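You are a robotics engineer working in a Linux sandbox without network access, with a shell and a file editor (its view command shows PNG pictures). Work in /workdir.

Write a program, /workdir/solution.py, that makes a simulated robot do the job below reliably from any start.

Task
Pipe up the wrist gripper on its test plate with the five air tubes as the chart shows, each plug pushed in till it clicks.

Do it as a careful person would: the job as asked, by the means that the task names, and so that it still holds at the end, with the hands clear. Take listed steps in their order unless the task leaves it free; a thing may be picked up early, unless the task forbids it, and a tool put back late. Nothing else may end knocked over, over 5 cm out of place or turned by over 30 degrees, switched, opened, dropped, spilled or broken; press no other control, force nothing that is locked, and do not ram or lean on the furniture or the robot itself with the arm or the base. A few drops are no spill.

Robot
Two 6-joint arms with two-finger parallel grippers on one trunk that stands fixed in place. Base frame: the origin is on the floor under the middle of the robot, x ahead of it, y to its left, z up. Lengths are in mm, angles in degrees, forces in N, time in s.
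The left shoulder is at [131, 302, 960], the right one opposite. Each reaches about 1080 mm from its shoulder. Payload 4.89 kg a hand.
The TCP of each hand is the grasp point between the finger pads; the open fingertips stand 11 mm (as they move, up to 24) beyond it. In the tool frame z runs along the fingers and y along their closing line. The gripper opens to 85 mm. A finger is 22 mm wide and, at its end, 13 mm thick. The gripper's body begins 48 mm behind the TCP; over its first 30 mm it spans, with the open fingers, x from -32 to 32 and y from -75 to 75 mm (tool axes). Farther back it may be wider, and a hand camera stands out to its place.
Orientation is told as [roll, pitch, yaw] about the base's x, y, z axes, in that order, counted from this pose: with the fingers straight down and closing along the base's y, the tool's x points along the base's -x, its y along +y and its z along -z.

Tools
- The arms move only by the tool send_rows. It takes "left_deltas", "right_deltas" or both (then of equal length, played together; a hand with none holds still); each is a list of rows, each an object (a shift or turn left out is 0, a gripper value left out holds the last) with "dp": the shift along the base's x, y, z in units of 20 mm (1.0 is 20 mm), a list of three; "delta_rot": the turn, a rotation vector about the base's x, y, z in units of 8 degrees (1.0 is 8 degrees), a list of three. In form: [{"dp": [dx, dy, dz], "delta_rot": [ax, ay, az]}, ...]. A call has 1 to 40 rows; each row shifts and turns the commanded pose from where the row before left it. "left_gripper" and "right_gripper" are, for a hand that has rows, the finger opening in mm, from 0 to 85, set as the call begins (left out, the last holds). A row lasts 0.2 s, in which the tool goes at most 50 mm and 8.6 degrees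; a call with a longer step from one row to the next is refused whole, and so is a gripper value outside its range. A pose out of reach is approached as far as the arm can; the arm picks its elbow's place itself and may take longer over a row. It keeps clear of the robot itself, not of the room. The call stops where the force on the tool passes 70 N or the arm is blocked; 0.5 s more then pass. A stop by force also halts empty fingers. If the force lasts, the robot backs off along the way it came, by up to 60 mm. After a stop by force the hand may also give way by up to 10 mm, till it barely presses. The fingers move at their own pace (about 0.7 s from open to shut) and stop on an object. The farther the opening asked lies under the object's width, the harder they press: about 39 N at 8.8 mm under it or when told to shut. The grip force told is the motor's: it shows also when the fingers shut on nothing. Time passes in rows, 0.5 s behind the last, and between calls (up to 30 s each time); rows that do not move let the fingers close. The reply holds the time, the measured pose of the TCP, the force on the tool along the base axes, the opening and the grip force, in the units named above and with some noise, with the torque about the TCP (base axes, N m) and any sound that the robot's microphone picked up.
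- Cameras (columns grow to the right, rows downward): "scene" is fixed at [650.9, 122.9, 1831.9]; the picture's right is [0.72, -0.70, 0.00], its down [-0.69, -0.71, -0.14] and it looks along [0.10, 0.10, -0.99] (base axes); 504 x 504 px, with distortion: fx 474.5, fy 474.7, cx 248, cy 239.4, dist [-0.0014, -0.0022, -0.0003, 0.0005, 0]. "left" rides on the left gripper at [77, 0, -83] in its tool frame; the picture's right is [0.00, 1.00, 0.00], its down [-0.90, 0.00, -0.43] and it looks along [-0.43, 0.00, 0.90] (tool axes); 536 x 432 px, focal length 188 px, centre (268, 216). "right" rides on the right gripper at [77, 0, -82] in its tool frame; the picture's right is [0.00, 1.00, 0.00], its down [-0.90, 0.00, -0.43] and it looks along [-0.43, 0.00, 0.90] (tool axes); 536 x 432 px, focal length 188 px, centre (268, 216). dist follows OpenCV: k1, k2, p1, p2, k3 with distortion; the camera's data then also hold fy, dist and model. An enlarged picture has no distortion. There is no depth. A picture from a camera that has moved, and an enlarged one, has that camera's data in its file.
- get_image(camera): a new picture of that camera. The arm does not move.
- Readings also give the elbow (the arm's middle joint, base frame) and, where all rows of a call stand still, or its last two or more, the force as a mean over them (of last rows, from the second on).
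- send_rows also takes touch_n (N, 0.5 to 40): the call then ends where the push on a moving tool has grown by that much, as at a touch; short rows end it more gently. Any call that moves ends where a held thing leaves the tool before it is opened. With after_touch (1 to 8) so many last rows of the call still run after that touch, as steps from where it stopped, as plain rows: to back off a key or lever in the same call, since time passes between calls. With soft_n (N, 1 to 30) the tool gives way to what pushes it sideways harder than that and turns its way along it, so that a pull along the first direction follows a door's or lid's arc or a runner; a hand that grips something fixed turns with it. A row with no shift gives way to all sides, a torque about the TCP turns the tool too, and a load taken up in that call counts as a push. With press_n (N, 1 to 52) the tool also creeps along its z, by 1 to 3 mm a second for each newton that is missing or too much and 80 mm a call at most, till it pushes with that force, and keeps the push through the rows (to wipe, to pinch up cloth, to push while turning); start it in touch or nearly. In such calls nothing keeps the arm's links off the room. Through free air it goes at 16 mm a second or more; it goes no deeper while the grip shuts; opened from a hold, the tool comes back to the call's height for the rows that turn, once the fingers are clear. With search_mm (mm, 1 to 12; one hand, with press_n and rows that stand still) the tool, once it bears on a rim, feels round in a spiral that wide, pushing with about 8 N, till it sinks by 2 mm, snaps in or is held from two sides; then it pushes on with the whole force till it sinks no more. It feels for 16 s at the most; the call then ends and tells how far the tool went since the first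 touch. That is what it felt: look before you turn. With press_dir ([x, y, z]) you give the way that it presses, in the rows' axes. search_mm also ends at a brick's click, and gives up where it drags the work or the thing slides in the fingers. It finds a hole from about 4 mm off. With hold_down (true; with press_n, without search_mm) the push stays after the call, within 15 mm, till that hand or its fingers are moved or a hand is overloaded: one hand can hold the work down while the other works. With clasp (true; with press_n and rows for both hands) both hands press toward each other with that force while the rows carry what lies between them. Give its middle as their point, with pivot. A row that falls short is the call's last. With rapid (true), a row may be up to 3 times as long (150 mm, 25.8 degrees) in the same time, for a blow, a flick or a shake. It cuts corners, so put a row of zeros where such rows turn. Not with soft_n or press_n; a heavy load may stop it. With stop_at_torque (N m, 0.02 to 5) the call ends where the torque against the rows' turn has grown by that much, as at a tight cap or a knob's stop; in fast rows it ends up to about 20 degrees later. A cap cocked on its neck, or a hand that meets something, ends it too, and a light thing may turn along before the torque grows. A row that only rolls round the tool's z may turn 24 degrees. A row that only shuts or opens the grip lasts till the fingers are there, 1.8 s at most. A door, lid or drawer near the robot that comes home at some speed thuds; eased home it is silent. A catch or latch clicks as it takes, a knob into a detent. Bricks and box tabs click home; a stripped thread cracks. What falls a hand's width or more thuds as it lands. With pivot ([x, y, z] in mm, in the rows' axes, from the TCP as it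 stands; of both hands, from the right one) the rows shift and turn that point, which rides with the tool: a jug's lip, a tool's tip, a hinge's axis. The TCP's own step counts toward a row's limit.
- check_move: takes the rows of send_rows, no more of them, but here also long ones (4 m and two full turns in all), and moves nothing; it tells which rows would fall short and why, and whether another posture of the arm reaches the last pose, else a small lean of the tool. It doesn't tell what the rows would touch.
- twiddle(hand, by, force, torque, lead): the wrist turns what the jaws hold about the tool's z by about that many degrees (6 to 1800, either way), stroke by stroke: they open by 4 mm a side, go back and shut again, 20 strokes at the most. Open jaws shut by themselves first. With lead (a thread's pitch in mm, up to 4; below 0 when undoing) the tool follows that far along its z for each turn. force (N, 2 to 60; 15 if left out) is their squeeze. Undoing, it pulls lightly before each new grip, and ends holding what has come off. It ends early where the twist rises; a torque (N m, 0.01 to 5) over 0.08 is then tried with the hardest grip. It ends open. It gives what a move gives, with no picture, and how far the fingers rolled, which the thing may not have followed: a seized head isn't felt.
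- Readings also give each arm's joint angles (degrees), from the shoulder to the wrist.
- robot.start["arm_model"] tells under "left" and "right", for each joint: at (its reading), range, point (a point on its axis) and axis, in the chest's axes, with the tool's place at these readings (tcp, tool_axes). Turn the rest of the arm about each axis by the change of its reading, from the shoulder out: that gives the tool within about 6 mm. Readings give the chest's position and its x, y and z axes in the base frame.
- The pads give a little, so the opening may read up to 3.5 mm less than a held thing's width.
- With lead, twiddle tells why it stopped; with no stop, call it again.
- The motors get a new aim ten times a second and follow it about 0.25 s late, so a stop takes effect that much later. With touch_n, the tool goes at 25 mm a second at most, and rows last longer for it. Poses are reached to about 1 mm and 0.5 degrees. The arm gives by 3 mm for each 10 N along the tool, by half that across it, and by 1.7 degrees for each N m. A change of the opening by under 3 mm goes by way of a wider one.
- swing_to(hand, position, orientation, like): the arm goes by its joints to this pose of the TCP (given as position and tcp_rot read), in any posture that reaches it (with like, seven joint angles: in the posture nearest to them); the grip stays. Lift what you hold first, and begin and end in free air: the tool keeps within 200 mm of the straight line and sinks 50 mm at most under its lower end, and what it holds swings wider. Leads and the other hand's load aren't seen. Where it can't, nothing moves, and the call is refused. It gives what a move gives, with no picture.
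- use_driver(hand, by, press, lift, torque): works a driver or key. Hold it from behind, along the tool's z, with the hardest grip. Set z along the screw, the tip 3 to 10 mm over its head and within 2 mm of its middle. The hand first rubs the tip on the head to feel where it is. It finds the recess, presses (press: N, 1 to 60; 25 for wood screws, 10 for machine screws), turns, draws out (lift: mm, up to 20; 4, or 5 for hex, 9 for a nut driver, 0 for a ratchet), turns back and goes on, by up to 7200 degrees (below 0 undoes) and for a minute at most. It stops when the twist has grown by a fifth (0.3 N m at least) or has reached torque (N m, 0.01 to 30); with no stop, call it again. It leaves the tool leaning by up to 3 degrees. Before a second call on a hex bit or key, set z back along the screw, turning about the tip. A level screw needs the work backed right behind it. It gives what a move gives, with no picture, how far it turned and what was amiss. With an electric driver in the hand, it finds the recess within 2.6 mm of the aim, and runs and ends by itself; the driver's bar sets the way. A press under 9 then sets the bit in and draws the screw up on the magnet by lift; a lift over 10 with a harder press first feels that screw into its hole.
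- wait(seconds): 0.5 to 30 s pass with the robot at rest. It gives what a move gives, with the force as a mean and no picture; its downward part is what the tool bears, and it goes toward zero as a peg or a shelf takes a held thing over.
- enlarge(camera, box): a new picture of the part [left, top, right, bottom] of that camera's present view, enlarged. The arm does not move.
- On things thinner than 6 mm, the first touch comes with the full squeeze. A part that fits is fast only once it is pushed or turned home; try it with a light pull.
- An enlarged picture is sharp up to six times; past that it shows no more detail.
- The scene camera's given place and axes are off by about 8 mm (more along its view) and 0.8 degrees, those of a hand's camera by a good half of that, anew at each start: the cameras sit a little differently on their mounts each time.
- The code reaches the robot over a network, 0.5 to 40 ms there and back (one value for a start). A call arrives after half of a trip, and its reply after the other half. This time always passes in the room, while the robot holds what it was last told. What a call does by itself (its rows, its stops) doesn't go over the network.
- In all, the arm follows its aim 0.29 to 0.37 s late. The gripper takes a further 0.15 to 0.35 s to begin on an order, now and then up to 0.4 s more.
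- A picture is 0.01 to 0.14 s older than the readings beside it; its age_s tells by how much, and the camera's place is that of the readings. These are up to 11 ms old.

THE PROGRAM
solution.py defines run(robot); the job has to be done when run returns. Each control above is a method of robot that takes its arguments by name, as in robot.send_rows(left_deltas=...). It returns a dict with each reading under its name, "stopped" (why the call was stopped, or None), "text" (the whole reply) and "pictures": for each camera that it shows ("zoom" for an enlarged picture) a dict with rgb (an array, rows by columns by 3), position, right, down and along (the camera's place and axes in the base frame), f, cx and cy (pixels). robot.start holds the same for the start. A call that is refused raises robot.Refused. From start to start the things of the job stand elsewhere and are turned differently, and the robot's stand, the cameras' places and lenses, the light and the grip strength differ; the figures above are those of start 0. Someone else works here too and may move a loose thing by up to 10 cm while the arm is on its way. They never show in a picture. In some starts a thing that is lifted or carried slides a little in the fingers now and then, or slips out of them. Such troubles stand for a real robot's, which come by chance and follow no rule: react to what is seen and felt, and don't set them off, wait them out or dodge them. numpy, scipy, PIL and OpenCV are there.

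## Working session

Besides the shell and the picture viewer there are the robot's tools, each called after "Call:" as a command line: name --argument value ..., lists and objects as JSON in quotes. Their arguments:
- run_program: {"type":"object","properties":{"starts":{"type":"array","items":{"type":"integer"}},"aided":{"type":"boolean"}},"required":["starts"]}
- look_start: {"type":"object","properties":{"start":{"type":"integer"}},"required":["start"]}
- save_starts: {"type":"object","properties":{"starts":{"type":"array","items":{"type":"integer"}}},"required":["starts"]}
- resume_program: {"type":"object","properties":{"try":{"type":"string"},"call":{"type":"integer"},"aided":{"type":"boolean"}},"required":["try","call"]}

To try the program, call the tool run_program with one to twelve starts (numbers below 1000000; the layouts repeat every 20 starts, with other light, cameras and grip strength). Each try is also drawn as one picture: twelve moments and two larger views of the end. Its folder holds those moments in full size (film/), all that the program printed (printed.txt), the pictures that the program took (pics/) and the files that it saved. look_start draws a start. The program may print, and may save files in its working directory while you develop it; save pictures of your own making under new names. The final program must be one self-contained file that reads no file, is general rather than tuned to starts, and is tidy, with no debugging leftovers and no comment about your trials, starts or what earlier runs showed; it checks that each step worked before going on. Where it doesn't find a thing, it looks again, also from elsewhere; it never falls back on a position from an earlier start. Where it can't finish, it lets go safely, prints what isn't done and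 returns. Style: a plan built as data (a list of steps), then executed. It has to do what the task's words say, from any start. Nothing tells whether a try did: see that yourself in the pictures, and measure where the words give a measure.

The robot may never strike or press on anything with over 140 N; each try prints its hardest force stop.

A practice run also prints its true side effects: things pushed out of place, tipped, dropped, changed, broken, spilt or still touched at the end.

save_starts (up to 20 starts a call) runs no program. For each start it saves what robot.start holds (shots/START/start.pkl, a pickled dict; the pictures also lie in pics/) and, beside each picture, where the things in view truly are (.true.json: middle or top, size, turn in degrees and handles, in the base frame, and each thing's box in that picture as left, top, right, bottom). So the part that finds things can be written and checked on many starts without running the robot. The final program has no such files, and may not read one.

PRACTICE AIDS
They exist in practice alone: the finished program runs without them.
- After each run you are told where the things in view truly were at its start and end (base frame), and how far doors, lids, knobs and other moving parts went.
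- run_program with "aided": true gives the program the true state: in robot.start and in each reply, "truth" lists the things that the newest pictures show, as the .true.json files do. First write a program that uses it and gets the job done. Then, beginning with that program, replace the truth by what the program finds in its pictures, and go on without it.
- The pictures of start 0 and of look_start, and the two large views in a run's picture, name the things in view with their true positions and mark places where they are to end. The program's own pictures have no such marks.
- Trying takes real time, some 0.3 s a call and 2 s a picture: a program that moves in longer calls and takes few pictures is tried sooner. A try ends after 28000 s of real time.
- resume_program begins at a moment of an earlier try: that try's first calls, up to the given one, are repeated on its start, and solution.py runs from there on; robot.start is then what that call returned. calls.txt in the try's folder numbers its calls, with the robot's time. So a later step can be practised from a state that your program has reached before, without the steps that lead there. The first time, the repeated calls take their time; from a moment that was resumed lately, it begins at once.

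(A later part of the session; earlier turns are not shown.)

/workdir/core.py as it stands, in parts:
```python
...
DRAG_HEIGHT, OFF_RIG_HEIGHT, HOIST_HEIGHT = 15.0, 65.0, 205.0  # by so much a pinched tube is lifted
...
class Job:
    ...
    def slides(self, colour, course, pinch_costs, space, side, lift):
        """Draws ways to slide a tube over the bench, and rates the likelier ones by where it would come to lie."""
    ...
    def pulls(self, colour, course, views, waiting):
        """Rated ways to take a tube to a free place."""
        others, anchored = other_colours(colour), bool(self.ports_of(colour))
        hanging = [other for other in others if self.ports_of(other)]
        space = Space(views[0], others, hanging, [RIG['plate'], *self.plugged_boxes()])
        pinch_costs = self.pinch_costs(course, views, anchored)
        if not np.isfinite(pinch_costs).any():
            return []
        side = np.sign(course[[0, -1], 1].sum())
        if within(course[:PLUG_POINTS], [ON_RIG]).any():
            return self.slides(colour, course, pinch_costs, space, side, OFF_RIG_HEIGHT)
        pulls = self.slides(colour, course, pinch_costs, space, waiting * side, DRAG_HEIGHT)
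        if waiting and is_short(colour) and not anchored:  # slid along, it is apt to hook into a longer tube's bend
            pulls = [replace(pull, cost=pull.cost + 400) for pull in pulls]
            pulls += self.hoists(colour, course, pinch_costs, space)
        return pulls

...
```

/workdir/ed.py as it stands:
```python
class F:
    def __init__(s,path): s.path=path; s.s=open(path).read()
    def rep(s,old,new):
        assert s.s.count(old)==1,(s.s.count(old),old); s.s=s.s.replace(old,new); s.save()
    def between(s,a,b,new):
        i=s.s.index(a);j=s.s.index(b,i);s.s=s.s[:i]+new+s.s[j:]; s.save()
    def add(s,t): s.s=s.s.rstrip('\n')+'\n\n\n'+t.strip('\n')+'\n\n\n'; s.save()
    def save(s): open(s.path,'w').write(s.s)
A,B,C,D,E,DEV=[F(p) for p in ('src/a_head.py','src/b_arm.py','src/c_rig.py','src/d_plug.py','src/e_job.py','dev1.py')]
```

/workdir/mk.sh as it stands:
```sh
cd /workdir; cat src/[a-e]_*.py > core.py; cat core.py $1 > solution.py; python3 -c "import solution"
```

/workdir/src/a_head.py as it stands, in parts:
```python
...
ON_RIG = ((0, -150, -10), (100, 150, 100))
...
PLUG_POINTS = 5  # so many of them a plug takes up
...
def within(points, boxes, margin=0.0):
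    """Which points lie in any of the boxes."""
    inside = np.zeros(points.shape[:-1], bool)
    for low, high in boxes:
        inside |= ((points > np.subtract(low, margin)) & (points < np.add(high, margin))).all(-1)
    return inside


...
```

```bash
cd /workdir && cat src/c_rig.py src/d_plug.py
```

```text
# Spots on and before the rig (their x, y and z values), with their brightness and blueness against the bench.
LOOKS = [
    (np.linspace(24, 62, 4), np.r_[-105:-28:6j, 28:105:6j], 17, (0.3, -0.4)),
    ([4, 40, 75], [-138, 138], -25, (0.3, -0.4)),
    ([108, 122, 137], np.linspace(-115, 75, 12), 83, (-0.6, -0.35)),
    ([108, 116, 130, 137], np.linspace(90, 122, 5), 83, (-0.4, 1.3)),
    ([150, 160], [-90, -76, -15, 0], 80, (-0.9, -0.4)),
    ([-45, -25], np.linspace(-130, 130, 12), BENCH, (0, 0)),
]


def spot_rig(picture):
    """The rough place and heading of the rig (base frame), from the look of its top in a picture."""
    view = View(picture, picture['position'], np.array([picture[key] for key in ('right', 'down', 'along')]).T)
    tones = cv2.GaussianBlur(np.log(view.rgb + 8), (0, 0), 0.8)
    tones = np.dstack([tones[..., 1], 3 * (tones[..., 2] - tones[..., 0])])
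    spots, expected = map(np.array, zip(*[(spot, tone) for xs, ys, z, tone in LOOKS
                                          for spot in grid(xs, ys, [z]).reshape(-1, 3)]))
    expected = np.float32(expected - expected.mean(0))
    pitch, best = 6, (0,)
    origins = grid(np.arange(400, 1300, pitch), np.arange(-700, 700, pitch), [BENCH_HEIGHT - BENCH])[:, :, 0]
    layers = {z: cv2.GaussianBlur(sample(tones, view.project(origins + z * Z)), (0, 0), 1) for z in set(spots[:, 2])}
    for yaw in range(-39, 40, 3):
        offsets = np.round(spots @ turn(0, 0, yaw).T / pitch).astype(int)
        seen = np.array([np.roll(layers[z], -offset[:2], (0, 1)) for z, offset in zip(spots[:, 2], offsets)])
        seen -= seen.mean(0)
        spread = np.sqrt(np.einsum('nijc,nijc->ij', seen, seen) + 0.02 * len(spots))
        scores = np.einsum('nijc,nc->ij', seen, expected) / spread / np.linalg.norm(expected)
        if scores.max() > best[0]:
            best = scores.max(), origins.reshape(-1, 3)[scores.argmax()], yaw
    if best[0] < 0.8:
        raise Trouble('the picture does not show it')
    return best[1], turn(0, 0, best[2])


def ring_scores(view, centre, reach, pitch):
    """How much each point near centre, in the plane of the ports' mouths, looks like a bore in a blue ring."""
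    offsets = np.arange(-7, 7.01, pitch)
    radius = np.hypot(offsets[None], offsets[:, None])
    template = cv2.GaussianBlur((radius > 4.2).astype(np.float32), (0, 0), 0.5 / pitch)
    plane = centre + grid([0], *[np.arange(-half - 7, half + 7.01, pitch) for half in reach])[0]
    blueness = view.read(view.rgb[..., 2] - view.rgb[..., 0], plane)
    disc = np.float32(radius < 6.8)
    template = (template - template[disc > 0].mean()) * disc
    mean, square = (cv2.matchTemplate(image, disc, cv2.TM_CCORR) / disc.sum() for image in (blueness, blueness ** 2))
    spread = np.sqrt((np.maximum(square - mean ** 2, 0) + 4) * disc.sum())
    edge = len(offsets) // 2
    scores = cv2.matchTemplate(blueness, template, cv2.TM_CCORR) / spread / np.linalg.norm(template)
    return np.float32(scores), plane[edge:-edge, edge:-edge]


def find_ring(view, port, reach):
    """The pixel of a port's mouth, or None if it doesn't show."""
    scores, plane = ring_scores(view, port, (reach, reach), 0.25)
    if scores.max() < 0.8:
        return None
    weights = np.maximum(scores - scores.max() + 0.04, 0)
    return view.project(np.tensordot(weights, plane, 2) / weights.sum())


def match_ports(view):
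    """The shift and turn of the rig's frame that best lays all ports on rings in a view."""
    ports = np.array(list(PORTS.values()))
    marks = np.ones(view.rgb.shape[:2], np.uint8)
    for depth in (-30, 10, 60, 110):
        scores, plane = ring_scores(view, np.array([depth, 0, 0.8 * depth]), (220, 110), 0.5)
        for u, v in view.project(plane[(scores > 0.82) & (scores == cv2.dilate(scores, np.ones((15, 15))))]):
            cv2.circle(marks, (round(u), round(v)), 0, 0)
    nearness = np.exp(-(cv2.distanceTransform(marks, cv2.DIST_L2, 5).clip(0, 50) / 7) ** 2)
    shifts = grid(*[np.arange(-half, half + 1, 4) for half in (56, 100, 56)]).reshape(-1, 1, 3)
    best = (0,)
    for yaw in np.arange(-8, 8.1, 2):
        count = view.read(nearness, shifts + ports @ turn(0, 0, yaw).T).sum(1)
        if count.max() > best[0]:
            best = count.max(), shifts[count.argmax(), 0], yaw
    if best[0] < 5.5:
        raise Trouble('the ports are not in sight')
    return best[1:]


def adjust(arm, sightings, rig_too):
    """Fits the camera's mount, and with rig_too the rig's frame, to the rings that were sighted."""
    def errors(x):
        shift, axes = x[6:9] * rig_too, turn(0, 0, x[9] * rig_too)
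        misses = [x[:3] / 20, x[3:6] / 2, x[6:] / 100]
        for view, ports, pixels in sightings:
            view.position, view.axes = arm.camera(*arm.frame.from_base(*view.hand), x[:6])
            misses.append((view.project(ports @ axes.T + shift) - pixels).ravel())
        return np.concatenate(misses)

    fit = least_squares(errors, np.r_[arm.mount, np.zeros(4)], loss='soft_l1', f_scale=0.3)
    arm.mount = fit.x[:6]
    arm.frame.shift(fit.x[6:9] * rig_too, fit.x[9] * rig_too)
    return np.median(np.abs(fit.fun[10:]))


def survey(arm, poses, rig_too):
    """Looks at the ports from several sides to calibrate a hand's camera, and with rig_too to locate the rig."""
    ports, sightings = np.array(list(PORTS.values())), []
    for yaw, tilt, spin, distance in poses:
        axes = attitude(yaw, tilt)
        sight = axes @ turn(0, -15, 0) @ Z
        axes = turn(*sight * spin) @ axes
        target = ports[ports[:, 2] == 0].mean(0) if distance < 200 else ports.mean(0)
        position = target - distance * sight - axes @ arm.CAMERA_PLACE
        if not arm.reaches(position, axes):
            continue
        arm.move(position, axes, rest=2, grip=85)
        view = arm.look(target, 2)
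        if rig_too and not sightings:
            arm.frame.shift(*match_ports(view))
            view.position, view.axes = arm.camera(*arm.pose)
        rings = [(port, find_ring(view, port, 16 if len(sightings) < 3 else 6)) for port in ports]
        rings = [ring for ring in rings if ring[1] is not None]
        if len(rings) >= 2:
            sightings.append((view, *map(np.array, zip(*rings))))
            error = adjust(arm, sightings, rig_too)
    if len(sightings) < 3 or error > 0.5:
        raise Trouble(f'the {arm.name} camera did not get the ports into sight')
    bench = grid(np.arange(-120, -10, 3), np.arange(-250, 250, 3), [BENCH]).reshape(-1, 3)
    pixels = [(view.rgb, view.project(bench), view) for view, _, _ in sightings]
    arm.bench_colour = np.median(np.concatenate([sample(rgb, uv)[view.shows(uv)] for rgb, uv, view in pixels]), 0)


@dataclass
class Plug:
    """A plug's pose: the middle of its barrel's front face, and the heading and rise of its stem."""
    front: np.ndarray
    yaw: float
    pitch: float = 0.0
    score: float = 0.0  # how clearly it shows: about 1 for a plug in full view

    @property
    def axes(self):
        return turn(0, 0, self.yaw) @ turn(0, -self.pitch, 0)

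    @property
    def vector(self):
        return np.r_[self.front, self.yaw, self.pitch]

    def at(self, along):
        return self.front + along * self.axes[:, 0]

    def moved(self, change):
        return Plug(self.front + change[:3], self.yaw + change[3], self.pitch + change[4])


def plug_filter(yaw, pitch):
    """Weights that respond to a barrel with a tube behind it and nothing of its colour beside or ahead of it."""
    along, across, _ = (grid(*[np.arange(-42, 42.1, pitch)] * 2, [0])[:, :, 0] @ turn(0, 0, yaw)).T
    along, across = along.T, np.abs(across.T)
    zones = [(1.0, (np.abs(along) < 11) & (across > 2.5) & (across < 6.5)),
             (-0.5, (np.abs(along) < 16) & (across > 11) & (across < 15)),
             (-0.4, (along > 19) & (along < 30) & (across < 5)),
             (-0.2, (along < -22) & (along > -32) & (across > 5) & (across < 9)),
             (0.25, (along < -20) & (along > -38) & (across < 2.5))]
    return np.float32(sum(weight * zone / zone.sum() for weight, zone in zones))


def spot_plugs(views, colour, middle, half, heights, screens):
    """Rough poses of the plugs that all views show around middle, likeliest first. Screens are boxes to ignore."""
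    pitch, yaws = 1.5, np.arange(-180, 180, 15)
    filters = np.stack([plug_filter(yaw, pitch) for yaw in yaws], -1)
    found = []
    for height in heights:
        plane = grid(*[np.arange(c - h, c + h, pitch) for c, h in zip(middle, half)], [height])[:, :, 0]
        overhead = np.min([view.read(view.likeness(colour), plane) for view in views], 0).astype(np.float32)
        for view in views:
            overhead[overhead > 0] *= ~view.hidden(plane[overhead > 0], screens, 1.5)
        solid = cv2.dilate(cv2.blur(cv2.erode(overhead, np.ones((4, 4))), (5, 5)), np.ones((5, 5)))
        places = (solid > 0.2) & (cv2.blur(overhead, (25, 25)) < 0.8)  # thicker than a tube, yet no broad patch
        windows = sliding_window_view(np.pad(overhead, len(filters) // 2), filters.shape[:2])
        scores = np.zeros((*overhead.shape, len(yaws)), np.float32)
        scores[places] = np.tensordot(windows[places], filters)
        best = scores.max(-1) - 0.3 * ramp(solid, 0.5, 0.2)
        for i, j in np.argwhere((best > 0.65) & (best == cv2.dilate(best, np.ones((9, 9))))):
            yaw = float(yaws[scores[i, j].argmax()])
            found.append(Plug(plane[i, j] + 13.5 * heading(yaw), yaw, score=best[i, j]))
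    plugs = []
    for plug in sorted(found, key=lambda plug: -plug.score):
        if all(np.linalg.norm((plug.at(-13) - other.at(-13))[:2]) > 11 for other in plugs):
            plugs.append(plug)
    return plugs


def outline(view, plug, circles, count=70):
    """Points (in the plug's axes) along the outline of a part of a plug, and the picture's outward normals there."""
    angles = np.linspace(0, 2 * np.pi, 48, endpoint=False)
    points = np.concatenate([np.c_[0 * angles + along, radius * np.cos(angles), radius * np.sin(angles)]
                             for along, radius in circles])
    uv = view.project(plug.front + points @ plug.axes.T)
    hull = cv2.convexHull(np.float32(uv), returnPoints=False).ravel()
    hull = np.r_[hull, hull[0]]
    sides = np.diff(uv[hull], axis=0)
    lengths = np.r_[0, np.cumsum(np.linalg.norm(sides, axis=1))]
    stations = (np.arange(count) + 0.5) / count * lengths[-1]
    normals = unit(sides[np.searchsorted(lengths, stations) - 1] @ [[0, -1], [1, 0]])
    return np.array([np.interp(stations, lengths, points[hull, k]) for k in range(3)]).T, normals


def find_edges(view, colour, plug, reach, held):
    """Where a barrel's colour or a stem's steel ends, within reach mm of its expected outline."""
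    points, normals = outline(view, plug, STEM if colour == 'steel' else BARREL)
    if held:  # the pads darken the barrel's flanks, and the barrel hides the stem's root
        seen = points[:, 0] > 9 if colour == 'steel' else np.abs(points[:, 1]) < 6.3
        points, normals = points[seen], normals[seen]
    scale = view.f / ((plug.front - view.position) @ view.axes[:, 2])
    offsets = np.arange(-reach - 1, reach + 1.01, 0.0625)
    uv = view.project(plug.front + points @ plug.axes.T)
    lines = uv[:, None] + scale * offsets[:, None] * normals[:, None]
    like, tones = sample(view.likeness(colour), lines), sample(np.sqrt(cv2.GaussianBlur(view.rgb, (0, 0), 0.8)), lines)
    inner, outer = like[:, 4:-28], like[:, 28:-4]
    drop = inner * (1 - 0.6 * outer) if colour == 'steel' else np.maximum(inner - outer, 0)
    if colour == 'black':  # its shadow looks black too, but is lighter
        drop = np.maximum(drop, inner * ramp(tones[:, 28:-4, 2] / (tones[:, 4:-28, 2] + 0.1), 1.08, 1.25))
    strength = drop * np.linalg.norm(tones[:, 18:-14] - tones[:, 14:-18], axis=-1)
    peak = (strength * np.exp(-0.5 * (offsets[16:-16] / reach) ** 2)).argmax(1)
    good = drop[np.arange(len(peak)), peak] > 0.33
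    return view, points[good], normals[good] / scale, (uv + scale * offsets[16 + peak, None] * normals)[good], len(good)


def fit_plug(plug, views, colour, expected=None, reaches=(6, 4, 3, 2, 1.5, 1)):
    """Refines a plug's pose on its outline, and gives the share of the outline that matches.

    A lying plug takes two views. For one that the fingers hold, one view and the expected pose are enough.
    """
    held = expected is not None
    anchor, leeway = (expected, (12, 3, 3, 3, 25)) if held else (plug, (40, 40, 40, 90, 60))
    for reach in reaches:
        edges = [find_edges(view, part, plug, reach, held) for view in views for part in (colour, 'steel')[:1 + held]]

        def misses(change):
            trial = plug.moved(change)
            return [((view.project(trial.front + points @ trial.axes.T) - pixels) * normals).sum(1)
                    for view, points, normals, pixels, _ in edges]

        def errors(change):
            return np.concatenate(misses(change) + [(plug.vector + change - anchor.vector) / leeway / 4])

        change = least_squares(errors, np.zeros(5), loss='cauchy', f_scale=0.25 * reach).x
        matches = [(np.abs(miss) < 0.6 * reach).sum() / edge[-1] for miss, edge in zip(misses(change), edges)]
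        plug = plug.moved(change)
    return plug, np.mean(matches) if held else min(matches)


def fit_held(expected, view, colour):
    """Like fit_plug, for a plug between the fingers that may have slid or turned there."""
    reaches = (3, 2, 1, 0.5)
    fits = [fit_plug(expected, [view], colour, expected, reaches[skip:]) for skip in (0, 2)]
    if max(match for _, match in fits) < 0.87:
        for along, pitch in grid([-5, 0, 5], [-24, -12, 0, 12, 24]).reshape(-1, 2):
            guess = Plug(expected.at(HOLD + along), 0.0, expected.pitch + pitch)
            guess.front = guess.at(-HOLD)
            fits.append(fit_plug(guess, [view], colour, expected, reaches))
    return max(fits, key=lambda fit: fit[1] - 0.002 * abs(fit[0].pitch - expected.pitch) - 0.01 * abs(fit[0].yaw))


def snagged_side(view, plug, colour):
    """On which side of a held plug's stem another tube shows, where the barrel would pinch it: 1, -1 or 0 for none."""
    for side in (-1, 1):
        strip = grid(np.arange(1, 24), side * np.linspace(3.5, 9, 8), [-5]).reshape(-1, 3)
        if any(view.read(view.likeness(other), plug.front + strip @ plug.axes.T).mean() > 0.035
               for other in ('red', 'yellow', 'green') if other != colour):
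            return side
    return 0


def trace_tube(view, colour, start, yaw):
    """Follows a tube through a view from a point on it, and gives its course as if it lay on the bench."""
    point, like = view.onto(start, BENCH + TUBE_RADIUS), view.likeness(colour)
    like = like - cv2.morphologyEx(like, cv2.MORPH_OPEN, np.ones((17, 17)))  # broad patches are no tubes
    bends, stretch = np.arange(-45, 46, 5.0), np.arange(2, 12.1, 2)[:, None]
    course, faint = [point], 0
    while len(course) < TUBE_LENGTHS[colour] / PACE + 10 and faint < 3:
        first = point + heading(yaw + bends)[:, None, None] * stretch
        second = first[:, :, -1:] + heading(yaw + bends[:, None] + bends)[:, :, None] * stretch
        score = sum(view.read(like, leg).mean(-1) for leg in (first, second)) / 2
        best = (score - 0.002 * np.abs(bends[:, None]) - 0.002 * np.abs(bends)).max(1).argmax()
        faint = faint + 1 if score[best].max() < 0.3 else 0
        yaw += bends[best]
        point = point + PACE * heading(yaw)
        course.append(point)
    return np.array(course[:len(course) - faint])


def raise_course(course, views, colour):
    """Lifts the points of a course that was traced in one view to the heights at which a second view shows them."""
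    heights = np.arange(BENCH + TUBE_RADIUS, 100, 2.0)
    points = views[0].onto(course[:, None], heights[:, None])
    misfit = 0.003 * (heights - heights[0]) - views[1].read(views[1].likeness(colour), points)
    bending = 0.015 * (heights[:, None] - heights) ** 2
    totals = [misfit[0]]
    for row in misfit[1:]:
        totals.append(row + (totals[-1] + bending).min(1))
    levels = [totals[-1].argmin()]
    for total in totals[-2::-1]:
        levels.append((total + bending[levels[-1]]).argmin())
    return points[np.arange(len(course)), levels[::-1]]


def fit_tube(view, colour, point, yaw):
    """A point on the tube and its heading there, next to where it is expected, or None if it isn't there."""
    lines = grid(np.arange(-12, 12.1, 0.5), np.arange(-24, 25, 4)).reshape(-1, 2)
    middles, ahead = point + lines[:, :1] * heading(yaw + 90), heading(yaw + lines[:, 1])
    strips = middles[:, None] + ahead[:, None] * np.arange(-12, 13, 2)[:, None]
    aside = heading(yaw + lines[:, 1] + 90)[:, None]
    score = sum(weight * view.read(view.likeness(colour), strips + offset * aside).mean(1)
                for offset, weight in ((-6, -0.3), (-1.3, 0.4), (0, 0.2), (1.3, 0.4), (6, -0.3)))
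    best = (score - 0.01 * np.abs(lines[:, 0])).argmax()
    return (middles[best], yaw + lines[best, 1]) if score[best] > 0.35 else None


def interruptions(view, colour, course):
    """The points along a course at which the tube's colour doesn't show."""
    line = np.linspace(course[:-1], course[1:], 8, endpoint=False, axis=1).reshape(-1, 3)
    across = heading(bearing(np.gradient(line, axis=0)) + 90)[:, None] * np.arange(-3, 3.1, 0.75)[:, None]
    return line[view.read(view.likeness(colour), line[:, None] + across, 1.0).max(1) < 0.52]


def clutter(views, middle, yaw, along, across, merge):
    """The share that tubes and plugs cover of two level strips, one on each side of a line."""
    half = grid(np.arange(*along, 2), np.arange(*across, 1.5), [0]).reshape(-1, 3)
    points = np.r_[middle[:2], max(middle[2] - 3, BENCH + 3)] + np.r_[half, half * (1, -1, 1)] @ turn(0, 0, yaw).T
    colours = other_colours('black') if within(middle, [ON_RIG]) else COLOURS  # the rig has black parts of its own
    return merge([np.max([view.read(view.likeness(colour), points, 0.3) for colour in colours], 0)
                  for view in views], 0).mean()


def room_map(view, colours):
    """Gives a function that tells how far points on the bench lie from the nearest tube of these colours."""
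    corner, pitch = np.array([-214, -480]), 2
    plane = grid(np.arange(corner[0], 230, pitch), np.arange(corner[1], 560, pitch), [BENCH + 3])[:, :, 0]
    taken = np.zeros(plane.shape[:2], bool)
    for colour in colours:
        taken |= view.read(view.likeness(colour), plane) > 0.5
    taken[taken] = ~view.hidden(plane[taken], RIG.values(), 5)
    distances = pitch * np.minimum(cv2.distanceTransform(np.uint8(~taken), cv2.DIST_L2, 3), 500)
    return lambda points: sample(distances, ((points[..., :2] - corner) / pitch)[..., ::-1])


def drawn(nodes, frictions, pinches, shifts, twists, steps=7):
    """Where the nodes of a tube (x + jy) come to lie after each of a batch of pulls.

    The tube is a springy rod that slides on the bench; the frictions are given against its bending stiffness.
    """
    count, links = len(pinches), len(nodes) - 1
    lengths, rest = np.abs(np.diff(nodes)), np.unwrap(np.angle(np.diff(nodes)))
    spans = np.tri(links + 1, links, -1)
    spans = (spans - spans[pinches][:, None]) * lengths
    # The unknowns are the turn of each link and the shift of the pinched node.
    bends = np.diff(np.eye(links, links + 2), axis=0)
    stiffness = bends.T * np.where(np.abs(np.diff(rest)) > 0.45, 0.3, 1) @ bends / lengths.mean()  # a kink is softer
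    lifted = np.abs(np.arange(links + 1) - pinches[:, None]) < 7
    driven = np.eye(links + 2)[pinches] + np.r_[np.zeros(links), 1, 1]
    drive = np.c_[np.tile(np.radians(twists)[:, None], links), shifts.real, shifts.imag] / steps
    state, slides = np.zeros((count, links + 2)), np.ones((count, links + 1))
    for grip in [1000] * steps + [0, 0]:
        rates = np.concatenate([1j * spans * np.exp(1j * (rest + state[:, None, :links])),
                                np.tile([1, 1j], (count, links + 1, 1))], -1)
        rates, slides = np.concatenate([rates.real, rates.imag], 1), slides + 5
        rubbing = frictions * ~(lifted & (grip > 0))
        for _ in range(3):
            drag = rates.transpose(0, 2, 1) * np.tile(rubbing / (slides + 0.1), 2)[:, None] @ rates
            change = np.linalg.solve(stiffness + drag + grip * driven[:, None] * np.eye(links + 2),
                                     (grip * driven * drive - state @ stiffness)[..., None])
            slides = np.hypot(*np.split((rates @ change)[..., 0], 2, axis=1))
        state += change[..., 0] / np.maximum(np.abs(change[:, :links]).max(1) / 0.4, 1)
    places = (spans * np.exp(1j * (rest + state[:, None, :links]))).sum(-1)
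    return places + (nodes[pinches] + state[:, links:] @ (1, 1j))[:, None]


def after_pulls(course, anchors, indices, shifts, twists):
    """Every second point of a course after each of a batch of pulls; anchors holds its other end, if that is fixed."""
    points = course[::2]
    frictions = np.full(len(points), TUBE_FRICTION)
    frictions[:3] = PLUG_FRICTION
    for anchor in anchors:  # it leaves the port straight and curves round to the end of the course
        share = np.linspace(0, 1, 11)[1:, None]
        bow = (1 - share) ** 2 * points[-1] + 2 * share * (1 - share) * (anchor - 110 * X) + share ** 2 * anchor
        points, frictions = np.r_[points, bow], np.r_[frictions, np.zeros(8), 1, 1]
    frictions[-3:] = np.maximum(frictions[-3:], PLUG_FRICTION)
    nodes = drawn(points @ (1, 1j, 0), frictions, indices // 2, shifts @ (1, 1j, 0), twists)[:, :len(course[::2])]
    return np.stack([nodes.real, nodes.imag, np.full(nodes.shape, BENCH + RADIUS)], -1)
```

```bash
cd /workdir && cat y4.py && cat w5.py | head -60 && cat lg.sh
```

```text
from w5 import *
import time
ims=[]
cases=[sorted(glob.glob(f'runs/033_start{s}/*_over.pkl'))[-5:] for s in (150,146,144,154,156,140,147)]
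cases=[([load(f)['view'] for f in fs],load(fs[-1]),fs[-1][5:17]) for fs in cases]
for f in sorted(glob.glob('runs/034*/*_over.pkl')):
    d=load(f)
    if d.get('courses'):
        g=glob.glob(f[:-12]+'%03d_course.pkl'%(int(f[-12:-9])+1))
        if g: cases.append((load(g[0])['views'],d,f[5:-9]))
for vs,d,s in cases:
    job.entered=d['entered'];colour=d['colour'];t=time.time()
    view=V(d['view']);second=V(min(vs,key=lambda e:abs(e['position'][1]+150)))
    job.overlook=lambda *a:second
    res=[];job.make_pull=lambda p,g:res.append((p,g));job.let_go=lambda *a:0;job.left.park=job.right.park=lambda:0;job.pinched=[]
    cs={};old=Job.pulls
    job.pulls=lambda c,course,*a:(cs.__setitem__(c,course),old(job,c,course,*a))[1]
    plugs=job.plugs_on_rig(view,colour);bg=plugs and job.barrel_grasp(plugs[0])
    job.untangle(colour,plugs,view,True,True)
    p,g=res[0] if res else (None,None)
    tr=[P(t) for t in d['truth'][colour]];tr=[t for t in tr if all(np.linalg.norm(t.front-PORTS[k])>20 for k in job.entered)][0]
    tg=job.barrel_grasp(tr)
    print(s,colour,plugs and fmt(plugs[0]),'true',fmt(tr),'grasp',bg and bg.lean,tg and (tg.lean,round(tg.slack,1)),p and (p.colour,g.arm.name,round(p.cost),p.point.round(),p.lift))
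    y=0;im=topview(view,yr=(y-300,y+300),xr=(-220,170),res=1.9,tag=str(s),z=5);px=lambda p:(int((y+300-p[1])/1.9),int((170-p[0])/1.9))
    if p:
        c=cs[p.colour];i=np.linalg.norm(c-p.point,axis=1).argmin()
        aft=after_pulls(c,[PORTS[k]-30*X for k in job.ports_of(p.colour)],np.array([i]),(p.goal-p.point)[None],np.array([p.twist]))[0]
        for q in aft: cv2.circle(im,px(q),1,(255,0,255))
        cv2.arrowedLine(im,px(p.point),px(p.goal),(255,255,255),1)
    ims.append(im)
mont(ims,'v/a.png',5,1,rot=False)
from dv import *
class Fake: pass
r=Fake();r.start=load('shots/0/start.pkl');job=Job(r);job.frame.origin=np.array([816,180,773.]);job.arms.append(job.right)
if __name__=='__main__':
  for port in PORTS:
    out=[]
    for tilt in (-8,-4,-2,0,2,4,8):
        held=Plug(turn(0,tilt,0)@np.array([15.5,0,0])+[0,0,-17.5],0,-tilt);p,a=job.hand_pose(held,PORTS[port])
        m=max([-99]+[x for x in range(-20,80,5) if job.left.reaches(p+x*X,a)]);out.append(m)
    print(port,out)
  d=load('runs/014_start20/079_course.pkl');job.entered=d['entered'];c=d['courses'][0];print(c[:24].round(0).tolist())
  yaws=bearing(np.gradient(c,axis=0))
  for i in range(1,22): print(i,round(yaws[i]),bool(job.tube_grasp(job.left,c[i],yaws[i])),end=' | ')
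  pulls=sorted(job.pulls('blue',c,[V(v) for v in d['views']]),key=lambda p:p.cost)
  for p in pulls[:8]: print(round(p.cost),p.point,p.goal,round(p.twist),fmt(p.plug),bool(job.tube_grasp(job.left,p.point,p.yaw)),bool(job.barrel_grasp(p.plug,leans=(0,8))))
grep -v "push by\|held\| tube \[\| course \|^rig" runs/$1*start$2/log.txt | grep -v "take left lean [05] at.*w 1[34]\|take.* w [23]\.[0-9]" | sed 's/-26.0//g; s/,-26,/,/g; s/stopped in row/row/; s/: the force on the tool changed.*//; s/  */ /g' | cut -c1-${3:-140}
```

```bash
cd /workdir && cat > p5.py <<'EOF'
from ed import *
E.rep("""        side = np.sign(course[[0, -1], 1].sum())
        if within(course[:PLUG_POINTS], [ON_RIG]).any():
            return self.slides(colour, course, pinch_costs, space, side, OFF_RIG_HEIGHT)
        pulls = self.slides(colour, course, pinch_costs, space, waiting * side, DRAG_HEIGHT)
""","""        if within(course[:PLUG_POINTS + 8], [ON_RIG]).any():
            return [pull for side in (1, -1)
                    for pull in self.slides(colour, course, pinch_costs, space, side, OFF_RIG_HEIGHT)]
        side = np.sign(course[[0, -1], 1].sum()) if waiting else 0
        pulls = self.slides(colour, course, pinch_costs, space, side, DRAG_HEIGHT)
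""")
EOF
python3 p5.py && sh mk.sh dev1.py; rm -f log.txt; time python3 y4.py
```

```text
033_start150 yellow (73.1,-35.8,24.5) y-16 p0.0 true (66.5,-34.1,26.0) y-25 p6.0 grasp 5 (0, np.float64(1.1)) ('yellow', 'left', 1050, array([-31.,  22.,  -5.]), 65.0)
033_start146 red (58.3,129.3,24.5) y19 p0.0 true (68.9,134.6,12.3) y17 p4.0 grasp 0 None ('red', 'left', 605, array([-67., 101., -15.]), 65.0)
033_start144 yellow (42.4,139.2,24.5) y35 p0.0 true (47.2,143.7,15.0) y35 p7.0 grasp 5 None ('yellow', 'left', 513, array([-41.,  82., -13.]), 65.0)
033_start154 yellow (68.6,62.3,24.5) y10 p0.0 true (63.0,61.7,28.5) y9 p10.0 grasp 0 (0, np.float64(4.4)) ('yellow', 'left', 708, array([-36.,  47.,  -1.]), 65.0)
033_start156 black (2.6,-94.6,24.5) y-2 p0.0 true (102.7,-94.6,5.0) y26 p-23.0 grasp 0 None ('black', 'left', 737, array([-62., -94.,  25.]), 65.0)
033_start140 red (75.8,-2.3,24.5) y-3 p0.0 true (65.4,-4.7,27.7) y-22 p3.0 grasp None (10, np.float64(2.4)) ('red', 'left', 841, array([16., 15., 23.]), 65.0)
033_start147 red (71.8,8.6,24.5) y-11 p0.0 true (66.8,9.0,26.2) y-17 p0.0 grasp None (10, np.float64(2.2)) ('red', 'left', 411, array([23., 23., 25.]), 65.0)
034_start143/041 yellow (82.1,-28.4,24.5) y-6 p0.0 true (74.9,-28.1,28.9) y-10 p12.0 grasp 10 (0, np.float64(1.3)) ('yellow', 'left', 1080, array([-34.,  -6.,  -5.]), 65.0)
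034_start143/065 green (97.9,-95.1,24.5) y8 p0.0 true (124.2,-99.7,-14.2) y164 p-25.0 grasp None None ('green', 'left', 167, array([  36., -101.,   21.]), 65.0)
034_start144/093 blue (53.0,45.9,24.5) y-31 p0.0 true (47.9,42.1,24.0) y-53 p-15.0 grasp 5 None ('blue', 'left', 534, array([ 9., 77., 39.]), 65.0)
034_start145/057 yellow (61.6,-57.9,24.5) y-22 p0.0 true (55.2,-57.2,28.6) y-27 p12.0 grasp 5 (0, np.float64(3.6)) ('yellow', 'left', 1238, array([-45.,  -3.,  -5.]), 65.0)
034_start146/066 red (78.1,1.7,24.5) y-5 p0.0 true (66.6,-0.3,29.0) y-20 p7.0 grasp None (10, np.float64(2.0)) ('red', 'left', 627, array([18., 17., 21.]), 65.0)
034_start146/102 red (65.0,6.2,24.5) y-16 p0.0 true (62.7,5.7,26.2) y-20 p1.0 grasp 10 (0, np.float64(3.6)) ('red', 'left', 534, array([19., 22., 21.]), 65.0)
034_start147/083 red (64.8,25.8,24.5) y-9 p0.0 true (63.1,27.3,24.1) y-8 p0.0 grasp 0 (0, np.float64(2.0)) ('red', 'left', 368, array([17., 35., 21.]), 65.0)
034_start147/150 blue (57.1,49.9,24.5) y-65 p0.0 true (54.2,48.6,25.5) y-56 p-27.0 grasp None None ('blue', 'left', 388, array([-19., 125.,  57.]), 65.0)
034_start148/049 green (70.6,-64.5,24.5) y-4 p0.0 true (68.9,-64.9,24.3) y-2 p1.0 grasp None None ('green', 'left', 323, array([ 34., -63.,  23.]), 65.0)
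034_start148/113 red (91.1,141.1,24.5) y69 p0.0 true (129.7,159.7,-23.8) y65 p-29.0 grasp None None ('red', 'left', 508, array([31., 78., 25.]), 65.0)
034_start148/152 red (90.4,140.5,24.5) y62 p0.0 true (126.8,158.5,-24.0) y63 p-31.0 grasp None None ('red', 'left', 496, array([27., 83., 21.]), 65.0)
034_start148/191 red (86.7,135.3,24.5) y63 p0.0 true (127.1,157.3,-24.1) y60 p-32.0 grasp None None ('red', 'left', 377, array([31., 85., 25.]), 65.0)
034_start148/230 red (66.0,118.1,24.5) y36 p0.0 true (88.2,130.6,-7.8) y57 p-38.0 grasp None None ('red', 'left', 399, array([26., 91., 21.]), 65.0)
034_start149/042 yellow (69.3,-49.7,24.5) y-21 p0.0 true (60.2,-49.2,28.4) y-26 p9.0 grasp 5 (0, np.float64(2.1)) ('yellow', 'left', 1075, array([-52.,   5.,  -7.]), 65.0)
034_start150/062 yellow (45.1,124.2,24.5) y35 p0.0 true (53.2,128.4,11.4) y41 p-13.0 grasp 5 None ('yellow', 'left', 294, array([-40.,  81.,   7.]), 65.0)
034_start154/040 yellow (53.9,-25.8,24.5) y-11 p0.0 true (48.7,-27.0,28.4) y-18 p18.0 grasp 0 None ('yellow', 'left', 595, array([-32.,   1.,  -7.]), 65.0)
034_start154/072 black (42.2,-134.1,24.5) y-20 p0.0 true (52.9,-137.5,10.6) y-21 p-2.0 grasp 0 None ('black', 'right', 157, array([   2., -117.,   15.]), 65.0)
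034_start156/095 blue (42.9,115.7,24.5) y8 p0.0 true (48.0,39.3,24.3) y-51 p-13.0 grasp 0 None ('blue', 'left', 379, array([-45., 115.,  19.]), 65.0)
real	1m27.217s
user	1m14.471s
sys	0m12.438s
```

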